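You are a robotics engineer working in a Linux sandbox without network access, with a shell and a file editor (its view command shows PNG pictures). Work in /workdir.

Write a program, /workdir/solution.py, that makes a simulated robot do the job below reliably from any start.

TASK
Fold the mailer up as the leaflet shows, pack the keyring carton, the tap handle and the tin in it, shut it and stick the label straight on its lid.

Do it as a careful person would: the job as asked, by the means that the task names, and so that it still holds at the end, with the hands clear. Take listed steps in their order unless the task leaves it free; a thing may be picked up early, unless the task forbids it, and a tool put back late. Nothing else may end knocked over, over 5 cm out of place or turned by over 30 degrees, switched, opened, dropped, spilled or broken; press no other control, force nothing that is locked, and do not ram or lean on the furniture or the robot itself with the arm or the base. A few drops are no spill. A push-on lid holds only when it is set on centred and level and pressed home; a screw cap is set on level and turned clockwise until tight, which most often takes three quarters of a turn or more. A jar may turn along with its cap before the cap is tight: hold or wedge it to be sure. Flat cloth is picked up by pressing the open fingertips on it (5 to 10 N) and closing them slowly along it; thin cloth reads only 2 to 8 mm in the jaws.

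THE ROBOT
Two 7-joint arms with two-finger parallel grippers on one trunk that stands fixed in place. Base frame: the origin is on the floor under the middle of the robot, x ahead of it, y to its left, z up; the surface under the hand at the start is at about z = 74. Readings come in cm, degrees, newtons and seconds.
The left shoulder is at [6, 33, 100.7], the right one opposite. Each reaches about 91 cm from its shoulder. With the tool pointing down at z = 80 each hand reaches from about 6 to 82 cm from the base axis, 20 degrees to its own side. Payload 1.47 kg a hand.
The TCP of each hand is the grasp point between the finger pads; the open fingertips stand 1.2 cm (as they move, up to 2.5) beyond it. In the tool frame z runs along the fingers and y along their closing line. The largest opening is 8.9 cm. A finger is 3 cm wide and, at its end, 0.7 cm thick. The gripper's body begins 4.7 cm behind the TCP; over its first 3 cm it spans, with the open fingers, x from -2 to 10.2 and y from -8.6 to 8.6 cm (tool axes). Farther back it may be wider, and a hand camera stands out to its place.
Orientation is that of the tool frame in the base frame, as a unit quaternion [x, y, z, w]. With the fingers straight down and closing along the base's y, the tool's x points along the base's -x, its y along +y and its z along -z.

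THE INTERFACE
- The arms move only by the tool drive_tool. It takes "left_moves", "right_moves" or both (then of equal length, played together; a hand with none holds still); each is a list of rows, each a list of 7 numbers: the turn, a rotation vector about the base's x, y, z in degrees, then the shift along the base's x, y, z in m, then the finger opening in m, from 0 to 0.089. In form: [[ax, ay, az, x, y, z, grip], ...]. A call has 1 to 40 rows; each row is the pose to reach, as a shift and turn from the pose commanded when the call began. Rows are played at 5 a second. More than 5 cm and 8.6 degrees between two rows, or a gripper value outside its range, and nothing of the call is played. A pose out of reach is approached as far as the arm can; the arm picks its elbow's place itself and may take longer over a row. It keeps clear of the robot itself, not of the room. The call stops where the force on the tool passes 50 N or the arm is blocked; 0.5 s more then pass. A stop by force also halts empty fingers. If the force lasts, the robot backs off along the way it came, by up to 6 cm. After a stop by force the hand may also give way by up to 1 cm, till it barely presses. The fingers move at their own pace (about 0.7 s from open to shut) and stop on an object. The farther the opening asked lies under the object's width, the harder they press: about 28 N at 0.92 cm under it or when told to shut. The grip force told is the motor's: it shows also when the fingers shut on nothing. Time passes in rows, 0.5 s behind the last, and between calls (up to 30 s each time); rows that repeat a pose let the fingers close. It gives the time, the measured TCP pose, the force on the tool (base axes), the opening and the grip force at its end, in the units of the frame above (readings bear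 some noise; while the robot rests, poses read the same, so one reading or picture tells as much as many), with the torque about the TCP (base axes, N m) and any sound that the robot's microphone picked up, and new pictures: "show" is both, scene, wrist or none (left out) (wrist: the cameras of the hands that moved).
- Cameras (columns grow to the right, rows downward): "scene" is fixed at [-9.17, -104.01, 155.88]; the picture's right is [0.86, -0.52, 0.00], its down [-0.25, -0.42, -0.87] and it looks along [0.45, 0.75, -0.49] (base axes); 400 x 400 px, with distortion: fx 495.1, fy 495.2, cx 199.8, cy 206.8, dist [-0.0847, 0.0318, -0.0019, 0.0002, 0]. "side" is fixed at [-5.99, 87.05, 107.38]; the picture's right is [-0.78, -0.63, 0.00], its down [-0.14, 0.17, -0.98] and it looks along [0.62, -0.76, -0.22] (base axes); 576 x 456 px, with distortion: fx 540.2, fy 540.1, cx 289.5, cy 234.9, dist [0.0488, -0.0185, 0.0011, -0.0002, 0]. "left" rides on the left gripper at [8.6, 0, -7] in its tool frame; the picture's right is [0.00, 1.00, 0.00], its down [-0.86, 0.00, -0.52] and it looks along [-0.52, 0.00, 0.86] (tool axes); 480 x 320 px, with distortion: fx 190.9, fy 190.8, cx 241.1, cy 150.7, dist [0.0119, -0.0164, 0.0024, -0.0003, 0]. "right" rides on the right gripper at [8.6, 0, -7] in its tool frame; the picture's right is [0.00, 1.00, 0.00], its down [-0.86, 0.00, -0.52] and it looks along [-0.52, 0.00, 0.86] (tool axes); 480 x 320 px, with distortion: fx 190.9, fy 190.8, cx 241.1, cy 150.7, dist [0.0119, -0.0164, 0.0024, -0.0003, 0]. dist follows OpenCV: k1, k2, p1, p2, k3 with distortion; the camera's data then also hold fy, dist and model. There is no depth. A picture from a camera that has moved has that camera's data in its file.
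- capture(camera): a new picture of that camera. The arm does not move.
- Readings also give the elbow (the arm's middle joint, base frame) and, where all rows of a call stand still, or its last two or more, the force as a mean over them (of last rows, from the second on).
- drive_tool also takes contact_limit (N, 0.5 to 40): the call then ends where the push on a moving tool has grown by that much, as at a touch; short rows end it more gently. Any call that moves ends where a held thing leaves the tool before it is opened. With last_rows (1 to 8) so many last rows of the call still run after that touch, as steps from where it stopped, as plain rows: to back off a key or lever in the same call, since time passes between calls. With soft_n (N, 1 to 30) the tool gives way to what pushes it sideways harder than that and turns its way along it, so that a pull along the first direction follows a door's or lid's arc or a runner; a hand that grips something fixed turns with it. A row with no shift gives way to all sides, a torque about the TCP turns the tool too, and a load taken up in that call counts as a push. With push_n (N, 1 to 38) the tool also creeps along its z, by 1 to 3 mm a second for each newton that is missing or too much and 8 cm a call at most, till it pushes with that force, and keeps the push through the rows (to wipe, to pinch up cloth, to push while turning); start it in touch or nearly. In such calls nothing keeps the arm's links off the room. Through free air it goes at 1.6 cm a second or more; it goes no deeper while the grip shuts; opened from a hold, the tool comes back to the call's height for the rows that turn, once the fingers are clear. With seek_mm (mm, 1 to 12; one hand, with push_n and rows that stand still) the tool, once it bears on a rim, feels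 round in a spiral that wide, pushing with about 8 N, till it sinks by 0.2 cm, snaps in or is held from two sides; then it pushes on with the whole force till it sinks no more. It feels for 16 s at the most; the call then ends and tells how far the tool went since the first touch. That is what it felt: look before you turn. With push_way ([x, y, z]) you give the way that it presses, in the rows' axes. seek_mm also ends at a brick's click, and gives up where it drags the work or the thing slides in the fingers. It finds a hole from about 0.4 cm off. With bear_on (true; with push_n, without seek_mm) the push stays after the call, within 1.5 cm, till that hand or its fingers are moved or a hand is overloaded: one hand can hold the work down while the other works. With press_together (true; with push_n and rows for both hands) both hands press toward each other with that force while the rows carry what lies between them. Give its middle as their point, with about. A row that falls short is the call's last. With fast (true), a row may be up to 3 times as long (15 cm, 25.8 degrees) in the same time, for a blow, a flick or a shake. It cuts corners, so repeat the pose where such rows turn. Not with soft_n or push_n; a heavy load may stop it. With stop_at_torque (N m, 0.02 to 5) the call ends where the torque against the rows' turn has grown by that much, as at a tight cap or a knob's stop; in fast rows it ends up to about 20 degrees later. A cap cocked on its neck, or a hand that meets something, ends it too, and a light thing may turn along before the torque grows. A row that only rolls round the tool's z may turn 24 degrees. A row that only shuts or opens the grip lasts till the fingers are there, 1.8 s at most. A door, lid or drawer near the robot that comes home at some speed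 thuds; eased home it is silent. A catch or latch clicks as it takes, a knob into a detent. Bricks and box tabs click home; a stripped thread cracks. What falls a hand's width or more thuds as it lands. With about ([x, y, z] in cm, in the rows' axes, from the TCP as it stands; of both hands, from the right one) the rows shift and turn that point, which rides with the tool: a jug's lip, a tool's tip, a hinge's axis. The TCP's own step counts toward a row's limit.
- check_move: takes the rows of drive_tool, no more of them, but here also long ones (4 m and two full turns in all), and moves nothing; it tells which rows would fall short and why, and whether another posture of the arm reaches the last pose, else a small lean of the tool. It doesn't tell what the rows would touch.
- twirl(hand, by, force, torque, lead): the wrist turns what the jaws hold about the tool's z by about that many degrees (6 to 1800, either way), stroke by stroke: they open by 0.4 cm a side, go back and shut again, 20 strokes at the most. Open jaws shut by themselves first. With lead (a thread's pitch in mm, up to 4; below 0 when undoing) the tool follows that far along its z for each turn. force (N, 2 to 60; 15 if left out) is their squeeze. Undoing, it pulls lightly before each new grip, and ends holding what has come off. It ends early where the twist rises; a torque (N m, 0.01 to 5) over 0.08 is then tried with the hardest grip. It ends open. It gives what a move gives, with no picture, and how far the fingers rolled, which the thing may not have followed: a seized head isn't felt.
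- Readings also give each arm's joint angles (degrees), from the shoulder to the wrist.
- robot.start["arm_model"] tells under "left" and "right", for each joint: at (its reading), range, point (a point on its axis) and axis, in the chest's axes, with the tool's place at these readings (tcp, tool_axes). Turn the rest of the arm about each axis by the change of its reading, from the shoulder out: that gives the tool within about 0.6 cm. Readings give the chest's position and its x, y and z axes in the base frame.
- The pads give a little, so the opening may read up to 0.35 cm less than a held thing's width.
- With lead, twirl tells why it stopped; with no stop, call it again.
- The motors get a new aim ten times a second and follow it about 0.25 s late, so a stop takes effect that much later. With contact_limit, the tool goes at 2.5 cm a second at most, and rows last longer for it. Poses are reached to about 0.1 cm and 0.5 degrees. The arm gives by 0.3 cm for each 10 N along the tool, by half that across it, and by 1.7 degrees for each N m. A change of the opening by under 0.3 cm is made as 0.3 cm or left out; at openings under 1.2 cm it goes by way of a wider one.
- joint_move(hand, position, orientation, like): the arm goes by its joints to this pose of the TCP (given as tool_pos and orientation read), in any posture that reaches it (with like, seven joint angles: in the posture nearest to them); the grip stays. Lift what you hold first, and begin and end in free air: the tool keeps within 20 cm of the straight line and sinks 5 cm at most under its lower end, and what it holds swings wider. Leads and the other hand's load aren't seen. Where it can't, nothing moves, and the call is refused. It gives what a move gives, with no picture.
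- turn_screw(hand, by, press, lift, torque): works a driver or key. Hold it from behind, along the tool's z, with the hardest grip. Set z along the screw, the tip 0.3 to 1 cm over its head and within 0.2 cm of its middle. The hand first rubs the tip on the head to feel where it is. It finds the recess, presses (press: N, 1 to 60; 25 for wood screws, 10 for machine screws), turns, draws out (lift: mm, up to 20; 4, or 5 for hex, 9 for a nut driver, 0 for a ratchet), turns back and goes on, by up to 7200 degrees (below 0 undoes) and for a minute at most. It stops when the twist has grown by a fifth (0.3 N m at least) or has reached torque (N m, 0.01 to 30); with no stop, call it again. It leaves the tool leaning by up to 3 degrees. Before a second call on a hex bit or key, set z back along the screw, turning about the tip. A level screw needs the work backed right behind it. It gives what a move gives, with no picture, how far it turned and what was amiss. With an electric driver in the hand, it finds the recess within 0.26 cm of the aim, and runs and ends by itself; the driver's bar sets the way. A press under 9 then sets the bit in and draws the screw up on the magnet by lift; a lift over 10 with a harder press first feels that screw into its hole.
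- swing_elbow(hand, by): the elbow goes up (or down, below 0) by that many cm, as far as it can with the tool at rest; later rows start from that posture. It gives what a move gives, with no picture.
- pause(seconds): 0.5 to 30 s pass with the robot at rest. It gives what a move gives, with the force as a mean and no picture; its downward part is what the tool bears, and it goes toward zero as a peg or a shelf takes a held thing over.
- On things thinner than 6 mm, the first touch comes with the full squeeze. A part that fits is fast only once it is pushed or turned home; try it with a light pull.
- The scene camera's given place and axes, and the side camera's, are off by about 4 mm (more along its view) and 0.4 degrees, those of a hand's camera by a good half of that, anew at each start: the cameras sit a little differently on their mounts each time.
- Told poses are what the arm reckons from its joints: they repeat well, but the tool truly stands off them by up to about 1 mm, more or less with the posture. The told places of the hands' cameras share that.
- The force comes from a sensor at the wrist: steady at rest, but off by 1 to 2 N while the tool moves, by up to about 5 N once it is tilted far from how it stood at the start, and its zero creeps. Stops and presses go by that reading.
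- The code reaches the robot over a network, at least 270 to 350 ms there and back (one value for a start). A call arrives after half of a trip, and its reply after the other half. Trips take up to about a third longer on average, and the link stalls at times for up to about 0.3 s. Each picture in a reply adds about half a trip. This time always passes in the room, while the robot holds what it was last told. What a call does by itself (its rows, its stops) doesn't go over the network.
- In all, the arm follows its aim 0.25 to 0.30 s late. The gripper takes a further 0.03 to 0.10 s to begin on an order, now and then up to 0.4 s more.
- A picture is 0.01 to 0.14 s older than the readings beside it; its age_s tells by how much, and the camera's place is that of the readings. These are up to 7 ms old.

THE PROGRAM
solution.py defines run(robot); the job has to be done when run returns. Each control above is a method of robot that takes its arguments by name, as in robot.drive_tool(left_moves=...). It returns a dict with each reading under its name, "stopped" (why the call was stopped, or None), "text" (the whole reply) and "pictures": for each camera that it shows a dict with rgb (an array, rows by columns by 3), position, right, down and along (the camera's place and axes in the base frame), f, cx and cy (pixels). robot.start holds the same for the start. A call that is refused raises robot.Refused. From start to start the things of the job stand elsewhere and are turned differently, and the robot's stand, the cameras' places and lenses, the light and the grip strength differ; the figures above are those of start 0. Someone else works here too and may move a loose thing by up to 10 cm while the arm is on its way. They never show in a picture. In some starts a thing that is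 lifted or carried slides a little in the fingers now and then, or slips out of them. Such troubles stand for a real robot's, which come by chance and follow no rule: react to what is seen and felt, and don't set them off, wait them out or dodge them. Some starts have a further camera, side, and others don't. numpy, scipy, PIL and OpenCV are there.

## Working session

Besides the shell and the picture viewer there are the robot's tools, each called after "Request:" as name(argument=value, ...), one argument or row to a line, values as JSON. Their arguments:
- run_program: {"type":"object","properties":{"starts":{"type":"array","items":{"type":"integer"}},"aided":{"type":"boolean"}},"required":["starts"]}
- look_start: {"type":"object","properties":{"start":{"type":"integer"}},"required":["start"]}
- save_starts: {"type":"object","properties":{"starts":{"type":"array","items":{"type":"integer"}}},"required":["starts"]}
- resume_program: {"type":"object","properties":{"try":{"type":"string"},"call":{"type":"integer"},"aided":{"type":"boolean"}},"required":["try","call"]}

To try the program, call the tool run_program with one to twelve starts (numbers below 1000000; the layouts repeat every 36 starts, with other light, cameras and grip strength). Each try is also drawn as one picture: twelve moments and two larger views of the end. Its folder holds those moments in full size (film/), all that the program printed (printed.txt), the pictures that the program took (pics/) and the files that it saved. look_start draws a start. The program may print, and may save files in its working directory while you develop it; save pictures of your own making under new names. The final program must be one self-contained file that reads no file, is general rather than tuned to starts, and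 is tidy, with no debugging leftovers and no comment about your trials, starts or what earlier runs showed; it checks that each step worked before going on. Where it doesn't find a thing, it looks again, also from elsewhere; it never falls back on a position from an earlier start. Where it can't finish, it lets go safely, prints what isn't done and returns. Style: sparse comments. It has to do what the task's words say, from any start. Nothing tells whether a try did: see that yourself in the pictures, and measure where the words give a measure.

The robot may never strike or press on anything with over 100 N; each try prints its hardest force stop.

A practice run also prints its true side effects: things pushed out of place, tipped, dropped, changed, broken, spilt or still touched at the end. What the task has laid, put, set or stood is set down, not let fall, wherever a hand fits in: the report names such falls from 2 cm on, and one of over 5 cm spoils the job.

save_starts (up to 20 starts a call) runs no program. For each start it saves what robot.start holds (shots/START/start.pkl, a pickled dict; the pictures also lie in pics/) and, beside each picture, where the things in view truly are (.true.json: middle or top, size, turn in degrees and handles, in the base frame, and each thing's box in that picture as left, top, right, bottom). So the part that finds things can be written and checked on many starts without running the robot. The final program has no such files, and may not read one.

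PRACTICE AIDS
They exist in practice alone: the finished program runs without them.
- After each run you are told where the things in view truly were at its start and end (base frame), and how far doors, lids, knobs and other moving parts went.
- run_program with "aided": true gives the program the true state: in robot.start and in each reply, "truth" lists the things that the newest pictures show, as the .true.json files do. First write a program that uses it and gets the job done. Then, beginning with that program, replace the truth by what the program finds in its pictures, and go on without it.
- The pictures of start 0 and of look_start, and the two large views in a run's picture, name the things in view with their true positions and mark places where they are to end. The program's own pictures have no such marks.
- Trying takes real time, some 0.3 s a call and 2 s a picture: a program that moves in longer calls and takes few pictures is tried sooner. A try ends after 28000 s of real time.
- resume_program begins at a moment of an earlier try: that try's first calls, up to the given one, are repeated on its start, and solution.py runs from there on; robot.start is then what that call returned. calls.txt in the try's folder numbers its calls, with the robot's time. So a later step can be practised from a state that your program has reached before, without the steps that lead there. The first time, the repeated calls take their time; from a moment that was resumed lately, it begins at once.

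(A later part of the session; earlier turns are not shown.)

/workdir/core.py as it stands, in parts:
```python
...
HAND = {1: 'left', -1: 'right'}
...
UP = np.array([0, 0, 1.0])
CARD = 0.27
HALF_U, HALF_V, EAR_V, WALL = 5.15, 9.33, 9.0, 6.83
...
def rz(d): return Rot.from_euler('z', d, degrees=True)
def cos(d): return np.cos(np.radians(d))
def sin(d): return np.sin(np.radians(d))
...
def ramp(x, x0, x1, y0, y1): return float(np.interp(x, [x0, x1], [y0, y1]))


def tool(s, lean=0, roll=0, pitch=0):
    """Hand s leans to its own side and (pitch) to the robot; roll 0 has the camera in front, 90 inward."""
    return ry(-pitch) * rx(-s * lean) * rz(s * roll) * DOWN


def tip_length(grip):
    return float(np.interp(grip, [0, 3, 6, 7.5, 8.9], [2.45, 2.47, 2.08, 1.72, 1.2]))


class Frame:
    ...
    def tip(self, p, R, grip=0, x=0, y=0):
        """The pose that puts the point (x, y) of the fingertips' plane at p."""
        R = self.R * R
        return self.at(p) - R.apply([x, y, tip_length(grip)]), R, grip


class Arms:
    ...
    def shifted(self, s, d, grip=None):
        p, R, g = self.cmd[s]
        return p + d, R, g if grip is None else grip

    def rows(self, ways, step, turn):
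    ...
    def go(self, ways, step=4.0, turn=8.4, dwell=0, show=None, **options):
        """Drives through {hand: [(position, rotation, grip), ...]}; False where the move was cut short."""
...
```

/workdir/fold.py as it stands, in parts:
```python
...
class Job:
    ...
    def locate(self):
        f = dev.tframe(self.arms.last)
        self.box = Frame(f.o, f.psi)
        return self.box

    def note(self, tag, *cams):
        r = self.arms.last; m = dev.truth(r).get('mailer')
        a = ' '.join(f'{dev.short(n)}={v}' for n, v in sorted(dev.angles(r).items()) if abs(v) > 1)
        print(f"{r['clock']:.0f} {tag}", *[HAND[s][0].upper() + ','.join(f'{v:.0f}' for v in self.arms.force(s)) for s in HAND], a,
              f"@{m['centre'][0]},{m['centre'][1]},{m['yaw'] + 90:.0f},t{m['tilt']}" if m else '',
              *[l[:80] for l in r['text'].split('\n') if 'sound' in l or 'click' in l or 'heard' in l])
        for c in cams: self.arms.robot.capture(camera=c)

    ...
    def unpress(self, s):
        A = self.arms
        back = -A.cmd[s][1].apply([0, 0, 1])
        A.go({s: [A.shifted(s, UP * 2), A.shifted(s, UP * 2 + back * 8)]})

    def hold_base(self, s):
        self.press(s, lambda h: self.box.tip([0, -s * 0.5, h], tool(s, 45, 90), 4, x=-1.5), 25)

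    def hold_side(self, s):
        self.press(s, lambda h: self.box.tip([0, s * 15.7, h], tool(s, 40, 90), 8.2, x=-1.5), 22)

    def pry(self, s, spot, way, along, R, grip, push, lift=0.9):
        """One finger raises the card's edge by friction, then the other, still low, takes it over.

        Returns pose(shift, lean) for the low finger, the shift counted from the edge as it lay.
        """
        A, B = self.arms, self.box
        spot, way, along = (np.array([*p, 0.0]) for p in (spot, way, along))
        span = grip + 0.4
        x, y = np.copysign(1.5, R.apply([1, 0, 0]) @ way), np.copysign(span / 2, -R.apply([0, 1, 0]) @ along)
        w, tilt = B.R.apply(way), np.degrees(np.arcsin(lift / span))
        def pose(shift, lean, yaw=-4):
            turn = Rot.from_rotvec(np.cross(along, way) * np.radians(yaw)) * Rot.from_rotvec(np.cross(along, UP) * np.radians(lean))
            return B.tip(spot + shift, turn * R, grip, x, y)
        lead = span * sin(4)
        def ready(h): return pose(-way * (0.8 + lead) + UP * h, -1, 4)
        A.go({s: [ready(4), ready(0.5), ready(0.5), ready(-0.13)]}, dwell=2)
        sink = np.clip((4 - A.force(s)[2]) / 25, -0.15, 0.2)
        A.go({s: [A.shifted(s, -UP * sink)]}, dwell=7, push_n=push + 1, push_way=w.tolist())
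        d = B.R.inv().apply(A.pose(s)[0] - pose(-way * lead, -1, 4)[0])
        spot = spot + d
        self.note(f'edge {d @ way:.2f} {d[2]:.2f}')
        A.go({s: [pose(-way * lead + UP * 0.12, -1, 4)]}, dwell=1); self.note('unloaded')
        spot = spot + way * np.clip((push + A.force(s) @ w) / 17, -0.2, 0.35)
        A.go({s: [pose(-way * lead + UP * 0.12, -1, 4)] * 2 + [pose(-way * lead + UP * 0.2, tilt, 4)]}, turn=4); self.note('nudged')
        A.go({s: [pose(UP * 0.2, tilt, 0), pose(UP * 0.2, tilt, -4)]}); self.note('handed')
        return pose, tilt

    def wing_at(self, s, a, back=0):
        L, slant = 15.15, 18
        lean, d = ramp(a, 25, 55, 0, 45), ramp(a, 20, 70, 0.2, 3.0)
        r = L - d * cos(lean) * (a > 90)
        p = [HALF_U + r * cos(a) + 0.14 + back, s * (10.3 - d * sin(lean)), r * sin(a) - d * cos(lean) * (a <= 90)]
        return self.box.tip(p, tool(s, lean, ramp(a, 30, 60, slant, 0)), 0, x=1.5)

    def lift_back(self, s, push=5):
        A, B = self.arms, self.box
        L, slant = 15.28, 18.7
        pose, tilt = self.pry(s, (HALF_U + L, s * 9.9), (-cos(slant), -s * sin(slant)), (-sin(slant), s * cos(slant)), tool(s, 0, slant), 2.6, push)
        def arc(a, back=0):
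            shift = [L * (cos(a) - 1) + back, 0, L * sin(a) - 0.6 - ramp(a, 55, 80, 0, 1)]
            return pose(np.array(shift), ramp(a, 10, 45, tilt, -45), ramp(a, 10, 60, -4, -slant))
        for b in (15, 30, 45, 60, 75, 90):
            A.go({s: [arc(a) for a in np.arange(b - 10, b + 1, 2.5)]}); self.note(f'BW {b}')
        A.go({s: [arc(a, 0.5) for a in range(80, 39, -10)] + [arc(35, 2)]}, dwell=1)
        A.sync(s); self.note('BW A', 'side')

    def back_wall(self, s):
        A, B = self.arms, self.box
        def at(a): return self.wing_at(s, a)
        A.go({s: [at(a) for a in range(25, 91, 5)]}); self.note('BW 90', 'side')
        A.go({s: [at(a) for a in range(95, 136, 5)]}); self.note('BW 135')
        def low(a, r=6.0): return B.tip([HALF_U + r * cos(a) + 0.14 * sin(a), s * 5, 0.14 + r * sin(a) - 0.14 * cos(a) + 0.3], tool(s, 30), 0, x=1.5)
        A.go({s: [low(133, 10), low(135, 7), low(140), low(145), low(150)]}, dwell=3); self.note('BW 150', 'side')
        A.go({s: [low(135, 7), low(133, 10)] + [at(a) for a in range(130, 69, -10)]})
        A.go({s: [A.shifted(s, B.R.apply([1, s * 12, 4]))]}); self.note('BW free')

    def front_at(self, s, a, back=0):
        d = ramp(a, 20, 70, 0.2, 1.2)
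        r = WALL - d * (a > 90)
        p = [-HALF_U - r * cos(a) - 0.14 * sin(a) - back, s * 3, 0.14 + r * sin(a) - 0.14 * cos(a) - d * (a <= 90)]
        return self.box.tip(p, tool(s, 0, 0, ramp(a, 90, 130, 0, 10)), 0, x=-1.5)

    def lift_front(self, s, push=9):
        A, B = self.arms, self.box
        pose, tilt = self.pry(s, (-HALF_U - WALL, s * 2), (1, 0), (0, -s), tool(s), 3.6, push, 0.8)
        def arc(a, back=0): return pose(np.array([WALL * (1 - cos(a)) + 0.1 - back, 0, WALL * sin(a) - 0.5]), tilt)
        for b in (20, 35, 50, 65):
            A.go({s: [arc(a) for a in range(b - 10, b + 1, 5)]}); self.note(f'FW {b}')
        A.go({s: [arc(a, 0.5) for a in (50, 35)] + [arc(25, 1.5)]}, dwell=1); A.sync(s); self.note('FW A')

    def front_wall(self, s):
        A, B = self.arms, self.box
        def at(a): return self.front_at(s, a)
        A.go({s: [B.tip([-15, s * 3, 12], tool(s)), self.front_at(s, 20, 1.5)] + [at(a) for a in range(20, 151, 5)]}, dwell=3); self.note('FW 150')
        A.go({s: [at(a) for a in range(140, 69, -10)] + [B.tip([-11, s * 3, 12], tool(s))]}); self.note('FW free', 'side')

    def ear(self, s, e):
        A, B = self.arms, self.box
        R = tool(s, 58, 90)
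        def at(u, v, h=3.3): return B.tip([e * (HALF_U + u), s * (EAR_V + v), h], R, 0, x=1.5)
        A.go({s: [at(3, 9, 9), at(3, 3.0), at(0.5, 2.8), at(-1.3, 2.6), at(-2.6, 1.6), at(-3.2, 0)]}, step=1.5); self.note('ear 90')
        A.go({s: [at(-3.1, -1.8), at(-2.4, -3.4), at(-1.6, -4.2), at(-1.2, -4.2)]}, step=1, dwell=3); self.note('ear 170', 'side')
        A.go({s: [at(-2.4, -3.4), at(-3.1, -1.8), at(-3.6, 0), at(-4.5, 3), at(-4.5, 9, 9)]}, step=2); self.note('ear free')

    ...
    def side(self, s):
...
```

Request:
run_program(
  starts=[0,36],
  aided=true,
)

```text
start 0: the program ran to its end; ended at 52 s after 27 calls; force stops 0; side effects: so box is still touched; picture: runs/023_start0/film.png
truly, at the start (base frame, cm): mailer middle [41.9, -0.4, 74.1], turned -100.0 degrees; keyring carton middle [64.9, 17.5, 74.8], turned 1.0 degrees; mailer inside top [42.3, -0.4, 74.3], turned -100.0 degrees; tap handle middle [52.5, 32.3, 74.9], turned 118.0 degrees; tin middle [35.6, 27.1, 74.9], turned 21.0 degrees; label middle [54.5, -34.6, 81.6], turned -61.0 degrees; mailer right outer wall middle [39.7, -12.9, 74.1], turned to -0.0 degrees (shut 90.0, open 0.0); mailer left inner wall middle [45.3, 19.5, 74.1], turned to -0.0 degrees (shut 90.0, open 0.0); mailer right front ear middle [31.7, -10.0, 74.1], turned to -0.0 degrees (shut 90.0, open 0.0); mailer right wall top middle [39.0, -16.6, 74.1], turned to -0.0 degrees (shut 90.0, open 0.0); mailer right inner wall middle [38.4, -20.2, 74.1], turned to -0.0 degrees (shut 90.0, open 0.0); mailer left wall top middle [44.7, 15.9, 74.1], turned to -0.0 degrees (shut 90.0, open 0.0); mailer right back ear middle [48.2, -12.9, 74.1], turned to 0.0 degrees (shut 90.0, open 0.0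); mailer front wall middle [33.5, 1.1, 74.1], turned to 0.0 degrees (shut 90.0, open 0.0); mailer back wall middle [50.3, -1.8, 74.1], turned to -0.0 degrees (shut 90.0, open 0.0); mailer left outer wall middle [44.1, 12.2, 74.1], turned to -0.0 degrees (shut 90.0, open 0.0)
truly, at the end (base frame, cm): mailer middle [42.5, -0.6, 74.1], turned -100.0 degrees; keyring carton middle [64.9, 17.5, 74.8], turned 1.0 degrees; mailer inside top [42.9, -0.7, 74.3], turned -100.0 degrees; tap handle middle [52.5, 32.3, 74.9], turned 118.0 degrees; tin middle [35.6, 27.1, 74.9], turned 21.0 degrees; label middle [54.5, -34.6, 81.6], turned -61.0 degrees; mailer right lid wing middle [54.9, -13.6, 81.1], turned to 1.4 degrees (shut 90.0, open 0.0); mailer front wall middle [34.5, 0.8, 75.8], turned to 28.8 degrees (shut 90.0, open 0.0); mailer back wall middle [50.4, -2.0, 76.0], turned to 31.9 degrees (shut 90.0, open 0.0); mailer tuck flap middle [62.7, -4.2, 86.5], turned to -0.0 degrees (shut 90.0, open 0.0); mailer left outer wall middle [44.7, 12.0, 74.2], turned to 0.7 degrees (shut 90.0, open 0.0); mailer right outer wall middle [40.3, -13.2, 74.2], turned to 0.1 degrees (shut 90.0, open 0.0); mailer left front ear middle [36.5, 11.9, 75.7], turned to 0.0 degrees (shut 90.0, open 0.0); mailer right front ear middle [32.6, -10.3, 75.7], turned to 0.0 degrees (shut 90.0, open 0.0); mailer left back ear middle [52.2, 9.1, 75.9], turned to 0.0 degrees (shut 90.0, open 0.0); mailer right back ear middle [48.3, -13.1, 75.9], turned to 0.1 degrees (shut 90.0, open 0.0)
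truly, parts that move: mailer right outer wall turns from 90 (shut) to 0 (open) degrees: -0 at the start, -0 to 0.2 on the way, 0.1 at the end; mailer left inner wall turns from 90 (shut) to 0 (open) degrees: -0 at the start, -0 to -0 on the way, -0 at the end; mailer right front ear turns from 90 (shut) to 0 (open) degrees: -0 at the start, -0 to -0 on the way, 0 at the end; mailer right wall top turns from 90 (shut) to 0 (open) degrees: -0 at the start, -0.1 to -0 on the way, -0.1 at the end; mailer right inner wall turns from 90 (shut) to 0 (open) degrees: -0 at the start, -0 to -0 on the way, -0 at the end; mailer left wall top turns from 90 (shut) to 0 (open) degrees: -0 at the start, -0 to -0 on the way, -0 at the end; mailer right back ear turns from 90 (shut) to 0 (open) degrees: 0 at the start, 0 to 0.2 on the way, 0.1 at the end; mailer front wall turns from 90 (shut) to 0 (open) degrees: 0 at the start, 0 to 62.5 on the way, 28.8 at the end
7 held L-5,4,25 R0,0,0  @42.0,-0.5,-10,t0
0
12 edge -0.01 0.09 L-4,3,24 R-8,1,5  @42.0,-0.5,-10,t0
13 unloaded L-3,3,24 R-8,2,4  @42.0,-0.5,-10,t0
15 nudged L-3,3,24 R-4,2,2 FW=6 @42.1,-0.5,-10,t0
16 handed L-2,2,23 R-4,1,2 FW=2 @42.1,-0.5,-10,t0
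18 FW 20 L-0,1,22 R-7,2,-2 FW=13 @42.3,-0.6,-9,t0
19 FW 35 L1,1,21 R-9,1,-0 FW=27 @42.4,-0.6,-9,t0
20 FW 50 L1,0,21 R-11,1,4 FW=42 @42.6,-0.6,-9,t0
22 FW 65 L1,0,21 R-5,1,3 FW=62 @42.6,-0.6,-9,t0
24 FW A L2,0,21 R0,0,0 FW=29 @42.6,-0.6,-9,t0
32 edge -0.10 0.08 L1,0,21 R4,-2,2 FW=29 @42.6,-0.6,-9,t0
34 unloaded L1,1,21 R5,-2,0 FW=29 @42.6,-0.6,-9,t0
36 nudged L1,0,20 R3,-3,2 FW=29 RLW=7 @42.6,-0.6,-9,t0
37 handed L0,1,21 R5,-2,0 FW=29 @42.6,-0.6,-9,t0
39 BW 15 L0,1,21 R7,-3,0 BW=9 FW=29 L=7 @42.5,-0.6,-10,t0
41 BW 30 L-0,1,22 R6,-2,2 BW=20 FW=29 L=13 RLW=2 @42.5,-0.6,-10,t0
43 BW 45 L-0,2,21 R5,-4,3 BW=34 FW=29 L=15 RLW=5 @42.5,-0.6,-10,t0
45 BW 60 L-1,2,22 R2,-1,1 BW=52 FW=29 L=13 RLW=6 @42.5,-0.6,-10,t0
47 BW 75 L-1,2,22 R2,-0,1 BW=67 FW=29 L=12 RLW=6 @42.5,-0.6,-10,t0
49 BW 90 L-2,2,22 R4,-1,-1 BW=73 FW=29 L=29 RLW=12 @42.5,-0.6,-10,t0
52 BW A L-1,1,21 R0,0,0 BW=32 FW=29 @42.5,-0.6,-10,t0

start 36: the program ran to its end; ended at 53 s after 27 calls; force stops 0; side effects: so box is still touched; picture: runs/023_start36/film.png
truly, at the start (base frame, cm): mailer middle [41.9, -0.4, 74.1], turned -100.0 degrees; keyring carton middle [64.9, 17.5, 74.8], turned 1.0 degrees; mailer inside top [42.3, -0.4, 74.3], turned -100.0 degrees; tap handle middle [52.5, 32.3, 74.9], turned 118.0 degrees; tin middle [35.6, 27.1, 74.9], turned 21.0 degrees; label middle [54.5, -34.6, 81.6], turned -61.0 degrees; mailer left inner wall middle [45.3, 19.5, 74.1], turned to -0.0 degrees (shut 90.0, open 0.0); mailer left wall top middle [44.7, 15.9, 74.1], turned to -0.0 degrees (shut 90.0, open 0.0); mailer left outer wall middle [44.1, 12.2, 74.1], turned to -0.0 degrees (shut 90.0, open 0.0); mailer right outer wall middle [39.7, -12.9, 74.1], turned to -0.0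 degrees (shut 90.0, open 0.0); mailer right wall top middle [39.0, -16.6, 74.1], turned to -0.0 degrees (shut 90.0, open 0.0); mailer right front ear middle [31.7, -10.0, 74.1], turned to -0.0 degrees (shut 90.0, open 0.0); mailer right inner wall middle [38.4, -20.2, 74.1], turned to -0.0 degrees (shut 90.0, open 0.0); mailer left front ear middle [35.5, 12.2, 74.1], turned to -0.0 degrees (shut 90.0, open 0.0); mailer right back ear middle [48.2, -12.9, 74.1], turned to 0.0 degrees (shut 90.0, open 0.0); mailer left back ear middle [52.1, 9.3, 74.1], turned to 0.0 degrees (shut 90.0, open 0.0)
truly, at the end (base frame, cm): mailer middle [42.3, -0.5, 74.1], turned -100.0 degrees; keyring carton middle [64.9, 17.5, 74.8], turned 1.0 degrees; mailer inside top [42.7, -0.6, 74.3], turned -100.0 degrees; tap handle middle [52.5, 32.3, 74.9], turned 118.0 degrees; tin middle [35.6, 27.1, 74.9], turned 21.0 degrees; label middle [54.5, -34.6, 81.6], turned -61.0 degrees; mailer right lid wing middle [54.7, -13.5, 81.2], turned to 1.4 degrees (shut 90.0, open 0.0); mailer front wall middle [34.4, 0.9, 75.9], turned to 30.3 degrees (shut 90.0, open 0.0); mailer back wall middle [50.2, -1.9, 76.0], turned to 32.4 degrees (shut 90.0, open 0.0); mailer tuck flap middle [62.4, -4.0, 86.7], turned to 0.0 degrees (shut 90.0, open 0.0); mailer left outer wall middle [44.5, 12.1, 74.2], turned to 0.5 degrees (shut 90.0, open 0.0); mailer right outer wall middle [40.1, -13.1, 74.2], turned to 0.1 degrees (shut 90.0, open 0.0); mailer left front ear middle [36.4, 12.0, 75.8], turned to 0.1 degrees (shut 90.0, open 0.0); mailer left back ear middle [52.0, 9.2, 75.9], turned to 0.0 degrees (shut 90.0, open 0.0); mailer right back ear middle [48.1, -13.0, 75.9], turned to 0.1 degrees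 (shut 90.0, open 0.0); mailer right front ear middle [32.5, -10.2, 75.8], turned to 0.0 degrees (shut 90.0, open 0.0)
truly, parts that move: mailer left inner wall turns from 90 (shut) to 0 (open) degrees: -0 at the start, -0 to -0 on the way, -0 at the end; mailer left wall top turns from 90 (shut) to 0 (open) degrees: -0 at the start, -0 to -0 on the way, -0 at the end; mailer left outer wall turns from 90 (shut) to 0 (open) degrees: -0 at the start, -0 to 0.5 on the way, 0.5 at the end; mailer right outer wall turns from 90 (shut) to 0 (open) degrees: -0 at the start, -0 to 0.2 on the way, 0.1 at the end; mailer right wall top turns from 90 (shut) to 0 (open) degrees: -0 at the start, -0 to -0 on the way, -0 at the end; mailer right front ear turns from 90 (shut) to 0 (open) degrees: -0 at the start, -0 to -0 on the way, 0 at the end; mailer right inner wall turns from 90 (shut) to 0 (open) degrees: -0 at the start, -0 to -0 on the way, -0 at the end; mailer left front ear turns from 90 (shut) to 0 (open) degrees: -0 at the start, -0 to 0.2 on the way, 0.1 at the end
7 held L-5,3,24 R-0,0,-0  @41.9,-0.4,-10,t0
1
12 edge 0.13 0.04 L-4,3,24 R-8,2,5  @42.0,-0.4,-10,t0
13 unloaded L-3,2,23 R-7,2,3  @42.1,-0.4,-10,t0
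15 nudged L-1,1,22 R-4,3,0 FW=6 @42.2,-0.5,-10,t0
17 handed L-1,1,22 R-5,2,2 FW=4 @42.2,-0.5,-10,t0
18 FW 20 L0,0,21 R-8,2,-2 FW=16 @42.3,-0.5,-9,t0
20 FW 35 L1,-0,21 R-10,1,1 FW=30 @42.4,-0.5,-9,t0
21 FW 50 L1,-0,21 R-12,0,7 FW=47 @42.4,-0.5,-9,t0
23 FW 65 L1,-0,21 R-5,1,3 FW=65 @42.4,-0.5,-9,t0
24 FW A L1,0,21 R-0,0,-0 FW=30 @42.4,-0.5,-9,t0
33 edge -0.07 0.04 L-0,1,22 R7,-3,1 FW=30 @42.4,-0.5,-10,t0
34 unloaded L-1,1,22 R6,-3,0 FW=30 @42.3,-0.5,-10,t0
37 nudged L-1,1,22 R4,-4,1 FW=30 RLW=7 @42.3,-0.5,-10,t0
38 handed L-1,1,22 R6,-3,0 BW=2 FW=30 RLW=4 @42.3,-0.5,-10,t0
40 BW 15 L-1,1,21 R6,-2,0 BW=10 FW=30 L=8 @42.3,-0.5,-10,t0
42 BW 30 L-1,2,22 R5,-0,1 BW=23 FW=30 L=13 RLW=3 @42.3,-0.5,-10,t0
44 BW 45 L-2,2,23 R2,-1,1 BW=38 FW=30 L=12 RLW=5 @42.3,-0.5,-10,t0
46 BW 60 L-1,1,22 R2,-0,0 BW=54 FW=30 L=10 RLW=6 @42.3,-0.5,-10,t0
48 BW 75 L-1,1,22 R1,0,-1 BW=69 FW=30 L=9 RLW=6 @42.3,-0.5,-10,t0
50 BW 90 L-4,2,24 R4,-1,-1 BW=73 FW=30 L=30 RLW=13 @42.3,-0.5,-10,t0
52 BW A L-2,1,22 R0,0,0 BW=32 FW=30 @42.3,-0.5,-10,t0
```

```bash
cd /workdir
python3 - <<'EOF'
s=open('fold.py').read()
s=s.replace("UP * 0.12","UP * 0.28").replace("UP * 0.2, tilt","UP * 0.38, tilt")
s=s.replace("for b in (15, 30, 45, 60, 75, 90):\n            A.go({s: [arc(a) for a in np.arange(b - 10, b + 1, 2.5)]})","for b in (35, 70):\n            A.go({s: [arc(a) for a in np.arange(b - 30, b + 1, 2.5)]})")
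s=s.replace("for a in range(80, 39, -10)] + [arc(35, 2)]","for a in range(60, 29, -10)] + [arc(25, 2)]")
s=s.replace("L * sin(a) - 0.6 - ramp(a, 55, 80, 0, 1)]","L * sin(a) - 0.5 - ramp(a, 55, 80, 0, 1)]")
s=s.replace("def lift_back(self, s, push=5)","def lift_back(self, s, push=5.5)")
s=s.replace("for b in (20, 35, 50, 65):\n            A.go({s: [arc(a) for a in range(b - 10, b + 1, 5)]})","for b in (35, 65):\n            A.go({s: [arc(a) for a in range(b - 25, b + 1, 5)]})")
s=s.replace("WALL * (1 - cos(a)) + 0.1 - back, 0, WALL * sin(a) - 0.5]","WALL * (1 - cos(a)) + ramp(a, 20, 45, 0.05, -0.2) - back, 0, WALL * sin(a) - 0.4]")
a=s.index('    def wing_at('); b=s.index('    def lift_back')
s=s[:a]+'''    def wing_at(self, s, a, back=0):
        L, d = 15.2, ramp(a, 55, 80, 1.5, 2.5)
        r = L - d * cos(45) * (a > 90)
        p = [HALF_U + r * cos(a) + 0.14 * sin(a) + back, s * (10 - d * sin(45)), r * sin(a) - d * cos(45) * (a <= 90)]
        return self.box.tip(p, rz(s * ramp(a, 20, 70, 12, 0)) * tool(s, 45), 0, x=1.5)

'''+s[b:]
s=s.replace("A.go({s: [at(a) for a in range(25, 91, 5)]}); self.note('BW 90', 'side')","A.go({s: [self.wing_at(s, 22, 2)] + [at(a) for a in range(25, 61, 5)]}); self.note('BW 60')\n        A.go({s: [at(a) for a in range(65, 91, 5)]}); self.note('BW 90', 'side')")
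s=s.replace("d = ramp(a, 20, 70, 0.2, 1.2)","d = 1.2").replace("self.front_at(s, 20, 1.5)] + [at(a) for a in range(20, 151, 5)]}, dwell=3); self.note('FW 150')","self.front_at(s, 20, 1.5)] + [at(a) for a in range(20, 91, 5)]}); self.note('FW 90')\n        A.go({s: [at(a) for a in range(95, 151, 5)]}, dwell=3); self.note('FW 150')")
open('fold.py','w').write(s)
EOF
cat > solution.py <<'EOF'
import sys; sys.path.insert(0,'/workdir')
from fold import *
def run(robot):
    J=Job(robot); A=J.arms; B=J.box
    A.go({1:[B.tip([0,8,16],tool(1,45,90),4)],-1:[B.tip([-15,-5,12],tool(-1),0)]})
    J.hold_base(1); J.locate()
    J.lift_front(-1)
    A.go({-1:[A.shifted(-1,UP*8),B.tip([0,-22,12],tool(-1),0),B.tip([21,-12,10],tool(-1),0)]}); J.locate()
    J.lift_back(-1)
    J.unpress(1); J.locate()
    J.hold_side(1); J.locate()
    J.back_wall(-1)
    A.go({-1:[B.tip([-10,-22,14],tool(-1),0)]}); J.locate()
    J.front_wall(-1)
    A.go({-1:[B.tip([-7,-22,12],tool(-1,30,60),0)]}); J.locate()
    J.ear(-1,-1); J.ear(-1,1)
EOF
```

```text
(no output)
```

Request:
run_program(
  starts=[0],
  aided=true,
)

```text
start 0: the program ran to its end; ended at 110 s after 47 calls; force stops 0; side effects: so box left dust is still touched; so box left back ear is still touched; so box left side is still touched; picture: runs/024_start0/film.png
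truly, at the start (base frame, cm): mailer middle [41.9, -0.4, 74.1], turned -100.0 degrees; keyring carton middle [64.9, 17.5, 74.8], turned 1.0 degrees; mailer inside top [42.3, -0.4, 74.3], turned -100.0 degrees; tap handle middle [52.5, 32.3, 74.9], turned 118.0 degrees; tin middle [35.6, 27.1, 74.9], turned 21.0 degrees; label middle [54.5, -34.6, 81.6], turned -61.0 degrees; mailer right outer wall middle [39.7, -12.9, 74.1], turned to -0.0 degrees (shut 90.0, open 0.0); mailer left inner wall middle [45.3, 19.5, 74.1], turned to -0.0 degrees (shut 90.0, open 0.0); mailer right front ear middle [31.7, -10.0, 74.1], turned to -0.0 degrees (shut 90.0, open 0.0); mailer right wall top middle [39.0, -16.6, 74.1], turned to -0.0 degrees (shut 90.0, open 0.0); mailer right inner wall middle [38.4, -20.2, 74.1], turned to -0.0 degrees (shut 90.0, open 0.0); mailer left wall top middle [44.7, 15.9, 74.1], turned to -0.0 degrees (shut 90.0, open 0.0); mailer right back ear middle [48.2, -12.9, 74.1], turned to 0.0 degrees (shut 90.0, open 0.0); mailer front wall middle [33.5, 1.1, 74.1], turned to 0.0 degrees (shut 90.0, open 0.0); mailer back wall middle [50.3, -1.8, 74.1], turned to -0.0 degrees (shut 90.0, open 0.0); mailer left outer wall middle [44.1, 12.2, 74.1], turned to -0.0 degrees (shut 90.0, open 0.0)
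truly, at the end (base frame, cm): mailer middle [40.7, 2.1, 74.1], turned -107.0 degrees; keyring carton middle [64.9, 17.5, 74.8], turned 1.0 degrees; mailer inside top [41.1, 2.0, 74.3], turned -107.0 degrees; tap handle middle [52.5, 32.3, 74.9], turned 118.0 degrees; tin middle [35.6, 27.1, 74.9], turned 21.0 degrees; label middle [54.5, -34.6, 81.6], turned -61.0 degrees; mailer left outer wall middle [44.5, 14.3, 74.1], turned to -0.0 degrees (shut 90.0, open 0.0); mailer left wall top middle [45.6, 17.8, 74.1], turned to 1.0 degrees (shut 90.0, open 0.0); mailer left back ear middle [47.7, 11.7, 77.1], turned to 5.2 degrees (shut 90.0, open 0.0); mailer left inner wall middle [46.6, 21.3, 74.2], turned to -0.0 degrees (shut 90.0, open 0.0); mailer left front ear middle [37.4, 14.9, 76.9], turned to -2.9 degrees (shut 90.0, open 0.0); mailer left lid wing middle [44.6, 12.1, 85.0], turned to 6.9 degrees (shut 90.0, open 0.0); mailer right inner wall middle [34.7, -17.1, 74.3], turned to 1.0 degrees (shut 90.0, open 0.0); mailer right wall top middle [35.8, -13.6, 74.2], turned to 1.1 degrees (shut 90.0, open 0.0); mailer right back ear middle [41.2, -9.8, 77.2], turned to 1.7 degrees (shut 90.0, open 0.0); mailer right lid wing middle [38.5, -8.4, 85.1], turned to 1.3 degrees (shut 90.0, open 0.0)
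truly, parts that move: mailer right outer wall turns from 90 (shut) to 0 (open) degrees: -0 at the start, -3.2 to 0.4 on the way, -1.5 at the end; mailer left inner wall turns from 90 (shut) to 0 (open) degrees: -0 at the start, -0 to -0 on the way, -0 at the end; mailer right front ear turns from 90 (shut) to 0 (open) degrees: -0 at the start, -9.8 to -0 on the way, -3.7 at the end; mailer right wall top turns from 90 (shut) to 0 (open) degrees: -0 at the start, -0 to 1.7 on the way, 1.1 at the end; mailer right inner wall turns from 90 (shut) to 0 (open) degrees: -0 at the start, -0 to 1 on the way, 1 at the end; mailer left wall top turns from 90 (shut) to 0 (open) degrees: -0 at the start, -0 to 1.2 on the way, 1 at the end; mailer right back ear turns from 90 (shut) to 0 (open) degrees: 0 at the start, -8.6 to 12.7 on the way, 1.7 at the end; mailer front wall turns from 90 (shut) to 0 (open) degrees: 0 at the start, 0 to 142.1 on the way, 50.6 at the end
7 held L-6,6,26 R0,0,0  @41.9,-0.4,-10,t0
12 edge 0.18 0.08 L-2,4,25 R-8,2,6  @42.1,-0.5,-10,t0
13 unloaded L-2,3,24 R-6,2,2  @42.2,-0.5,-10,t0
15 nudged L-1,2,23 R-5,3,-1 FW=7 @42.3,-0.6,-10,t0
16 handed L-1,2,23 R-5,3,-1 FW=7 @42.3,-0.6,-10,t0
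18 FW 35 L-0,1,22 R-5,1,-1 FW=34 @42.3,-0.6,-10,t0
20 FW 65 L-0,1,22 R-4,0,1 FW=65 @42.3,-0.6,-10,t0
22 FW A L-0,1,22 R0,0,0 FW=30 @42.3,-0.6,-10,t0
31 edge -0.16 0.09 L-1,0,22 R4,-2,4 FW=30 @42.3,-0.6,-10,t0
32 unloaded L-2,1,23 R6,-2,0 FW=30 @42.3,-0.6,-10,t0
34 nudged L-2,1,23 R4,-4,-0 BW=2 FW=30 RLW=7 @42.3,-0.6,-10,t0
35 handed L-2,1,23 R5,-3,-0 BW=2 FW=30 RLW=4 @42.3,-0.6,-10,t0
39 BW 35 L-2,1,23 R3,-2,1 BW=28 FW=30 L=12 RLW=6 @42.3,-0.6,-10,t0
42 BW 70 L-2,1,23 R2,-1,-0 BW=64 FW=30 L=10 RLW=6 @42.3,-0.6,-10,t0
45 BW A L-2,1,23 R0,0,0 BW=25 FW=30 @42.3,-0.6,-10,t0
52 held L-5,1,22 R0,-0,0  @42.2,-0.5,-10,t0
55 BW 60 L-5,1,22 R1,-0,-0 L=6 RLW=2 @42.1,-0.5,-10,t0
58 BW 90 L-5,0,21 R2,0,0 LBE=-4 L=7 @42.1,-0.5,-10,t0
61 BW 135 L-5,0,21 R1,0,1 LBE=-19 LLW=-18 L=6 RLW=2 @42.0,-0.5,-11,t0
63 BW 150 L-4,1,21 R3,-1,8 BW=141 LBE=-9 LLW=-18 L=2 RBE=-8 @42.0,-0.5,-11,t0
69 BW free L-4,0,20 R0,-0,-0 BW=116 FW=30 LBE=-5 LLW=-10 L=2 @42.0,-0.5,-11,t0
77 FW 90 L-2,-1,19 R-4,0,0 FW=87 LLW=16 L=2 @42.4,-0.6,-10,t0
80 FW 150 L-0,-1,18 R-6,-0,10 BW=104 FW=142 LBE=2 LFE=-16 LLW=29 RFE=-10 @42.6,-0.6,-9,t0
83 FW free L-1,-1,18 R0,-0,0 FW=74 LFE=-3 LLW=14 L=2 @42.6,-0.6,-9,t0
CUT None ["right hand out of reach, approached as far as the arm can: row 3 (row 3: the arm would meet the robot's body; short by 1.1 cm and 8.0 degrees)"]
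90 ear 90 L-2,-1,19 R0,0,0 LFE=-3 LLW=12 @42.6,-0.5,-9,t0
96 ear 170 L-1,5,18 R1,-0,0 FW=51 LFE=-3 RFE=-4 @42.8,-0.1,-10,t0
99 ear free L-1,5,18 R0,0,0 LFE=-3 LLW=10 @42.8,-0.1,-10,t0
104 ear 90 L0,2,16 R2,-3,1 LBE=-2 LFE=-3 LLW=7 RBE=13 ROW=-3 RWT=2 @41.0,0.6,-17,t1
107 ear 170 L5,10,10 R-5,-13,6 LBE=4 LFE=-3 LLW=7 RBE=9 ROW=-2 @41.8,2.3,-14,t0
110 ear free L2,3,11 R1,-0,-0 LBE=5 LFE=-3 LLW=7 RBE=2 @40.7,2.1,-17,t0
```

```bash
cd /workdir && ls runs/024_start0/pics | grep png; python3 - <<'EOF'
from PIL import Image
import glob
fs=sorted(glob.glob('/workdir/runs/024_start0/pics/*side.png'))[1:]
print(fs)
ims=[Image.open(f).crop((200,100,530,380)).resize((495,420),Image.LANCZOS) for f in fs[:6]]
M=Image.new('RGB',(495*3,420*2))
for k,i in enumerate(ims): M.paste(i,(k%3*495,k//3*420))
M.save('/tmp/m.png')
EOF
```

```text
000_left.png
000_right.png
000_scene.png
000_side.png
028_side.png
037_side.png
041_side.png
051_side.png
057_side.png
062_side.png
['/workdir/runs/024_start0/pics/028_side.png', '/workdir/runs/024_start0/pics/037_side.png', '/workdir/runs/024_start0/pics/041_side.png', '/workdir/runs/024_start0/pics/051_side.png', '/workdir/runs/024_start0/pics/057_side.png', '/workdir/runs/024_start0/pics/062_side.png']
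```

View /tmp/m.png

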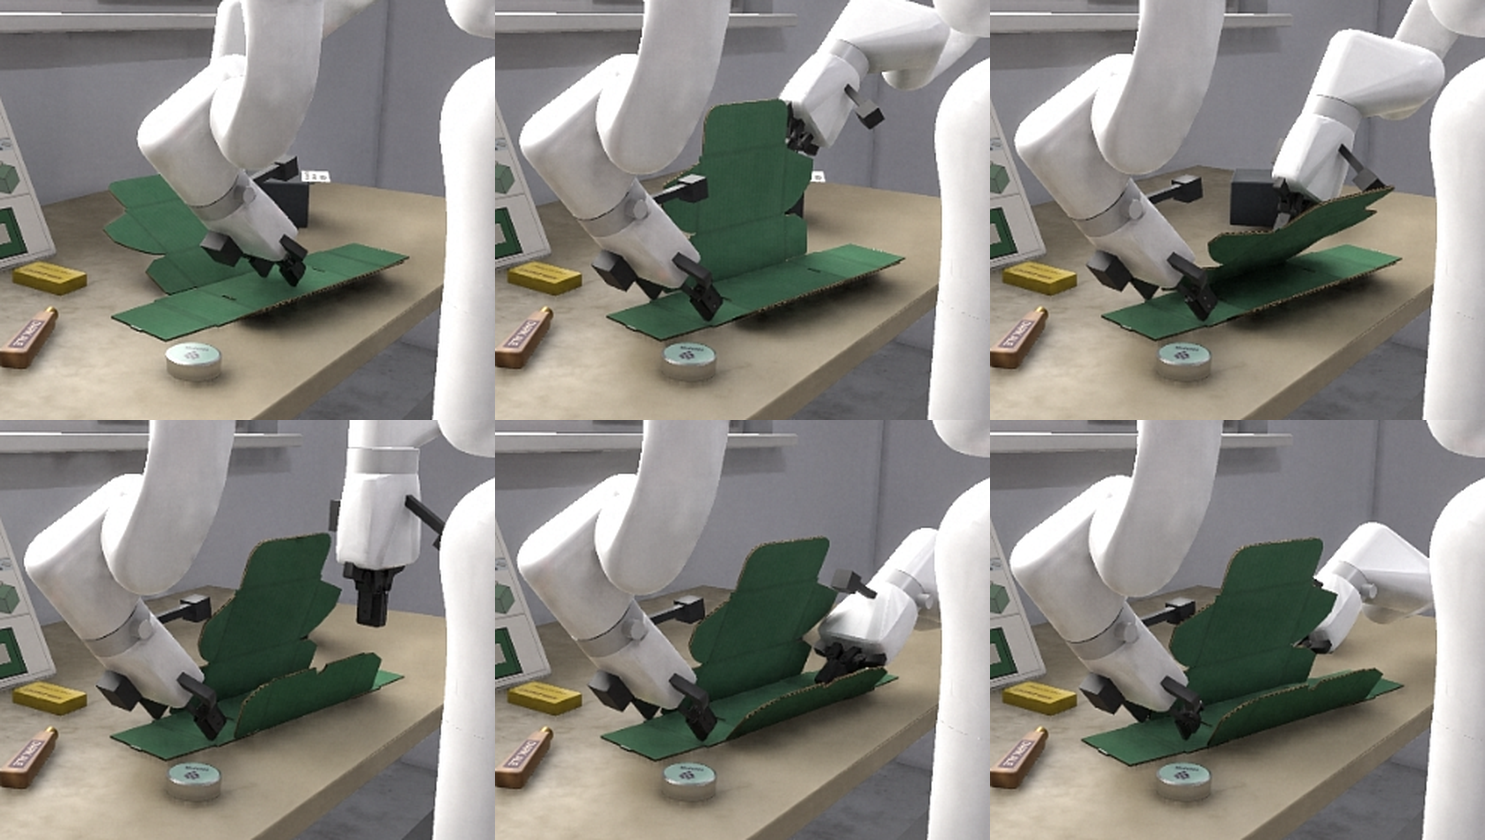

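```bash
cd /workdir
cat > model.py <<'EOF'
from core import *


def mirrored(half): return half + [(u, -v) for u, v in half[::-1]]


def make_panels():
    """name: (parent, point on the crease, outward direction, outline), all as the blank lies flat."""
    panels = {
        'base': (None, None, None, mirrored([(-5.15, 9.33), (5.15, 9.33)])),
        'front': ('base', (-5.15, 0), (-1, 0), mirrored([(-5.15, 9), (-11.98, 9), (-11.98, 1), (-11.25, 0.7), (-10.98, 0.01)])),
        'back': ('base', (5.15, 0), (1, 0), mirrored([(5.15, 9), (11.98, 9)])),
        'lid': ('back', (11.98, 0), (1, 0), mirrored([(11.98, 8.22), (21.92, 8.22)])),
        'flap': ('lid', (21.92, 0), (1, 0), mirrored([(21.92, 7.8), (26.2, 7.8), (27.47, 7.27), (28, 6)]))}
    for s in HAND:
        def add(name, parent, v, outline):
            panels[name, s] = parent, (0, s * v), (0, s), [(a, s * b) for a, b in outline]
        add('outer', 'base', 9.33, [(-5.15, 9.33), (5.15, 9.33), (5.15, 16.12), (-5.15, 16.12)])
        add('top', ('outer', s), 16.12, [(-4.8, 16.12), (4.8, 16.12), (4.8, 16.82), (-4.8, 16.82)])
        add('inner', ('top', s), 16.82, [(-4.8, 16.82), (4.8, 16.82), (4.5, 23.4), (-4.5, 23.4)])
        for name, e in (('front', -1), ('back', 1)):
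            add(name + ' ear', name, 9, [(e * 5.5, 9), (e * 11.65, 9), (e * 11.65, 11.2), (e * 10.3, 13.6), (e * 5.5, 13.6)])
        add('wing', 'lid', 8.22, [(12.1, 8.22), (21, 8.22), (19, 14.1), (16.3, 14.1), (15, 12.7), (13.5, 11)])
    return panels


PANELS = make_panels()


def fold(angles):
    """name: (matrix, shift) that takes a panel from the flat blank's middle plane to its place."""
    places = {}
    for name, (parent, point, out, _) in PANELS.items():
        if parent is None:
            places[name] = np.eye(3), UP * CARD / 2
            continue
        M, t = places[parent]
        turn = Rot.from_rotvec(np.cross([*out, 0], UP) * np.radians(angles.get(name, 0))).as_matrix()
        point = np.array([*point, 0.0])
        places[name] = M @ turn, t + M @ (point - turn @ point)
    return places


def outlines(angles):
    return {name: np.array(PANELS[name][3]) @ M[:, :2].T + t for name, (M, t) in fold(angles).items()}
EOF
cat > geo.py <<'EOF'
from model import *
def box(x,y,t,res=0.35):
    g=[np.linspace(a,b,max(2,int((b-a)/res)+1)) for a,b in (x,y,t)]
    P=np.stack(np.meshgrid(*g,indexing='ij'),-1); m=np.ones(P.shape[:3],bool); m[1:-1,1:-1,1:-1]=False
    return P[m]
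_c={}
def hand(g):
    g=round(g,1)
    if g in _c: return _c[g]
    T=tip_length(g); parts={}
    def two(P): return np.r_[P,P*[1,-1,1]]
    parts['pad']=two(np.r_[box((-1.5,1.5),(g/2,g/2+0.4),(0,4),0.2),box((-1.5,1.5),(g/2,g/2+0.65),(0.4,4),0.2),box((-0.8,0.8),(g/2,g/2+1.2),(1.0,4.5),0.25)])
    L=[]; W=6+0.29*g
    for t in np.arange(4.5,10,0.3):
        w=np.interp(t,[4.5,6.6,8,10],[g/2+1.2,W,W,5.3]); L.append(box((-1.5 if t<5.5 else -2,1.5 if t<5.5 else 2),(max(g/2*(6.9-t)/2.4,0),w),(t,t+0.01)))
    parts['link']=two(np.concatenate(L))
    parts['body']=np.r_[box((-2,3.7),(-5.3,5.3),(T+4.7,T+7.5),0.5),box((-5.7,3.7),(-5.3,5.3),(T+7.5,T+14),0.5),box((-4.5,4.5),(-4.5,4.5),(T+14,T+26),0.7)]
    parts['cam']=np.r_[box((7.5,10.2),(-2.2,2.2),(T+6.5,T+10),0.4),box((3.7,7.5),(-0.8,0.8),(T+9,T+13),0.5)]
    _c[g]={k:np.c_[P[:,:2],T-P[:,2]] for k,P in parts.items()}; return _c[g]
def polydist(Q,poly):
    a=np.array(poly,float); b=np.roll(a,-1,0); d=b-a
    t=np.clip(((Q[:,None]-a)*d).sum(-1)/(d*d).sum(-1),0,1); D=np.linalg.norm(Q[:,None]-a-t[...,None]*d,axis=-1).min(1)
    cross=((a[:,1]>Q[:,None,1])!=(b[:,1]>Q[:,None,1]))&(Q[:,None,0]<a[:,0]+d[:,0]*(Q[:,None,1]-a[:,1])/np.where(d[:,1]==0,1e-9,d[:,1]))
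    return np.where(cross.sum(1)%2==1,0,D)
O=Frame((0,0),0,0)
def gaps(pose,angles,limit=1.0,only=None):
    p,R,g=pose; out={}; pl=fold(angles)
    for part,P in hand(g).items():
        W=R.apply(P)+p
        if W[:,2].min()<limit and not only: out[part,'table']=W[:,2].min()
        for name,(M,t) in pl.items():
            if only and name not in only: continue
            Q=(W-t)@M; k=np.abs(Q[:,2])<limit+0.14
            o=np.array(PANELS[name][3]); k&=(Q[:,:2]>o.min(0)-limit).all(1)&(Q[:,:2]<o.max(0)+limit).all(1)
            if k.any():
                d=np.hypot(polydist(Q[k,:2],o),np.maximum(np.abs(Q[k,2])-0.135,0))
                if d.min()<limit: out[part,name]=d.min()
    return out
def pushed(pose,angles,name,top=178,step=1):
    """raises the panel's angle till the hand is clear of it"""
    kids=[name]
    for n,v in PANELS.items():
        if v[0] in kids: kids.append(n)
    while angles.get(name,0)<top and gaps(pose,angles,0.04,kids): angles[name]=angles.get(name,0)+step
    return angles.get(name,0)
def dense(way,step=0.4,turn=3):
    A=Arms.__new__(Arms); A.cmd={1:way[0]}
    return [way[0]]+A.rows({1:way[1:]},step,turn)[1]
def nm(n): return n if isinstance(n,str) else f'{n[0]}{n[1]:+d}'
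def trace(way,angles,name=None,limit=0.8,skip=()):
    angles=dict(angles)
    for k in range(len(way)-1):
        worst={}
        for pose in dense(way[k:k+2]):
            if name: pushed(pose,angles,name)
            for key,d in gaps(pose,angles,limit).items(): worst[key]=min(worst.get(key,9),d)
        print(k+1,angles.get(name,''),' '.join(f'{a}/{nm(b)}:{d:.1f}' for (a,b),d in worst.items() if (a,b) not in skip and not (a=='pad' and b==name)))
EOF
cat > /tmp/t.py <<'EOF'
import sys; sys.path.insert(0,'/workdir')
from geo import *
s=-1
def ear_way(B,s,e):
    def at(u,v,h,R): return B.tip([e*(HALF_U+u),s*(EAR_V+v),h],R,0)
    if e<0:
        R=tool(s,25,0,5)
        return [at(4,3.6,9,R),at(4,3.6,1.8,R),at(1,3.6,1.8,R),at(-1,3.3,1.8,R),at(-2.6,2.4,1.8,R),at(-3.2,0.6,1.8,R),at(-3.4,-1.2,1.8,R),at(-3.6,-2.6,1.8,R),at(-3.4,-3.6,1.8,R),at(-2.9,-3.9,1.8,R)]
    R=tool(s,58,90); Q=tool(s,30,10,25)
    return [at(3.5,8,6,R),at(3.5,3,2.2,R),at(0.5,3,2.2,R),at(-1.8,2.6,2.2,R),at(-3.2,1.8,2.2,R),at(-3.4,1.2,2.2,tool(s,45,50,20)),at(-3.4,0.4,2.0,Q),at(-3.5,-1.2,2.0,Q),at(-3.6,-2.6,2.0,Q),at(-3.4,-3.6,2.0,Q),at(-2.9,-3.9,2.0,Q)]
print('front'); trace(ear_way(O,s,-1),{'front':88,'back':85},('front ear',s))
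print('back'); trace(ear_way(O,s,1),{'front':85,'back':88,('front ear',s):88},('back ear',s))
print('back first'); trace(ear_way(O,s,1),{'front':85,'back':88},('back ear',s))
print('holder',[ {k:round(v,1) for k,v in gaps(O.tip([0,18.5,0.3],tool(1,50,90),6.5,x=-1.5),{'back':a},2).items() if 'ear' in str(k) or 'wing' in str(k)} for a in range(30,151,10)])
EOF
python3 /tmp/t.py
```

```text
front
1  
2 13 
3 44 
4 67 
5 96 
6 135 link/front ear-1:0.4
7 148 link/front ear-1:0.4
8 157 link/front ear-1:0.4 body/front:0.7
9 164 link/front ear-1:0.2 body/front:0.6 link/front:0.5
back
1  
2 17 pad/outer-1:0.7
3 56 pad/outer-1:0.7 cam/wing-1:0.6
4 78 pad/outer-1:0.7 cam/wing-1:0.5
5 90 pad/outer-1:0.6 body/wing-1:0.1 link/wing-1:0.2
6 95 link/wing-1:0.3 body/wing-1:0.2 pad/front ear-1:0.5 link/front ear-1:0.8
7 125 pad/front ear-1:0.0 link/front ear-1:0.0 body/front ear-1:0.6
8 143 pad/front ear-1:0.0 link/front ear-1:0.0 body/front ear-1:0.0
9 153 pad/front ear-1:0.1 link/front ear-1:0.0 body/front ear-1:0.0
10 161 pad/front ear-1:0.6 link/front ear-1:0.0 body/front ear-1:0.0
back first
1  
2 17 pad/outer-1:0.7
3 56 pad/outer-1:0.7 cam/wing-1:0.6
4 78 pad/outer-1:0.7 cam/wing-1:0.5
5 90 pad/outer-1:0.6 body/wing-1:0.1 link/wing-1:0.2
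6 95 link/wing-1:0.3 body/wing-1:0.2
7 125 
8 143 body/front ear-1:0.6
9 153 body/front ear-1:0.6
10 161 body/front ear-1:0.7
holder [{}, {}, {}, {}, {}, {}, {}, {}, {}, {}, {}, {}, {}]
```

```bash
cd /workdir && cat > /tmp/t.py <<'EOF'
import sys; sys.path.insert(0,'/workdir')
from geo import *
s=-1
def ear_way(B,s,e):
    def at(u,v,h,R): return B.tip([e*(HALF_U+u),s*(EAR_V+v),h],R,0)
    R=tool(s,60,90); Q=tool(s,30,10,22)
    return [at(3.5,8,6,R),at(3.5,3.2,2.2,R),at(0.5,3.2,2.2,R),at(-1.8,3.1,2.2,R),at(-3.2,2.7,2.2,tool(s,57,80,12)),at(-3.6,1.8,2.2,tool(s,46,45,26)),at(-3.5,0.4,2.0,Q),at(-3.5,-1.2,2.0,Q),at(-3.6,-2.6,2.0,Q),at(-3.4,-3.6,2.0,Q),at(-2.9,-3.9,2.0,Q)]
for b in (78,90,102):
    print('back',b); trace(ear_way(O,s,1),{'front':85,'back':b},('back ear',s),skip=[('pad',('outer',-1))])
EOF
python3 /tmp/t.py | grep -v '^[0-9]* [0-9]* $'
```

```text
back 78
back 90
6 96 body/wing-1:0.2
10 162 body/wing-1:0.5 body/lid:0.7
back 102
5 81 body/wing-1:0.0 link/wing-1:0.0
6 97 link/wing-1:0.0 body/wing-1:0.0
7 136 body/wing-1:0.0 body/lid:0.7
8 153 body/lid:0.0 body/wing-1:0.0
9 162 body/lid:0.0 body/wing-1:0.0 body/flap:0.3
10 170 body/lid:0.0 body/flap:0.1 body/wing-1:0.0
```

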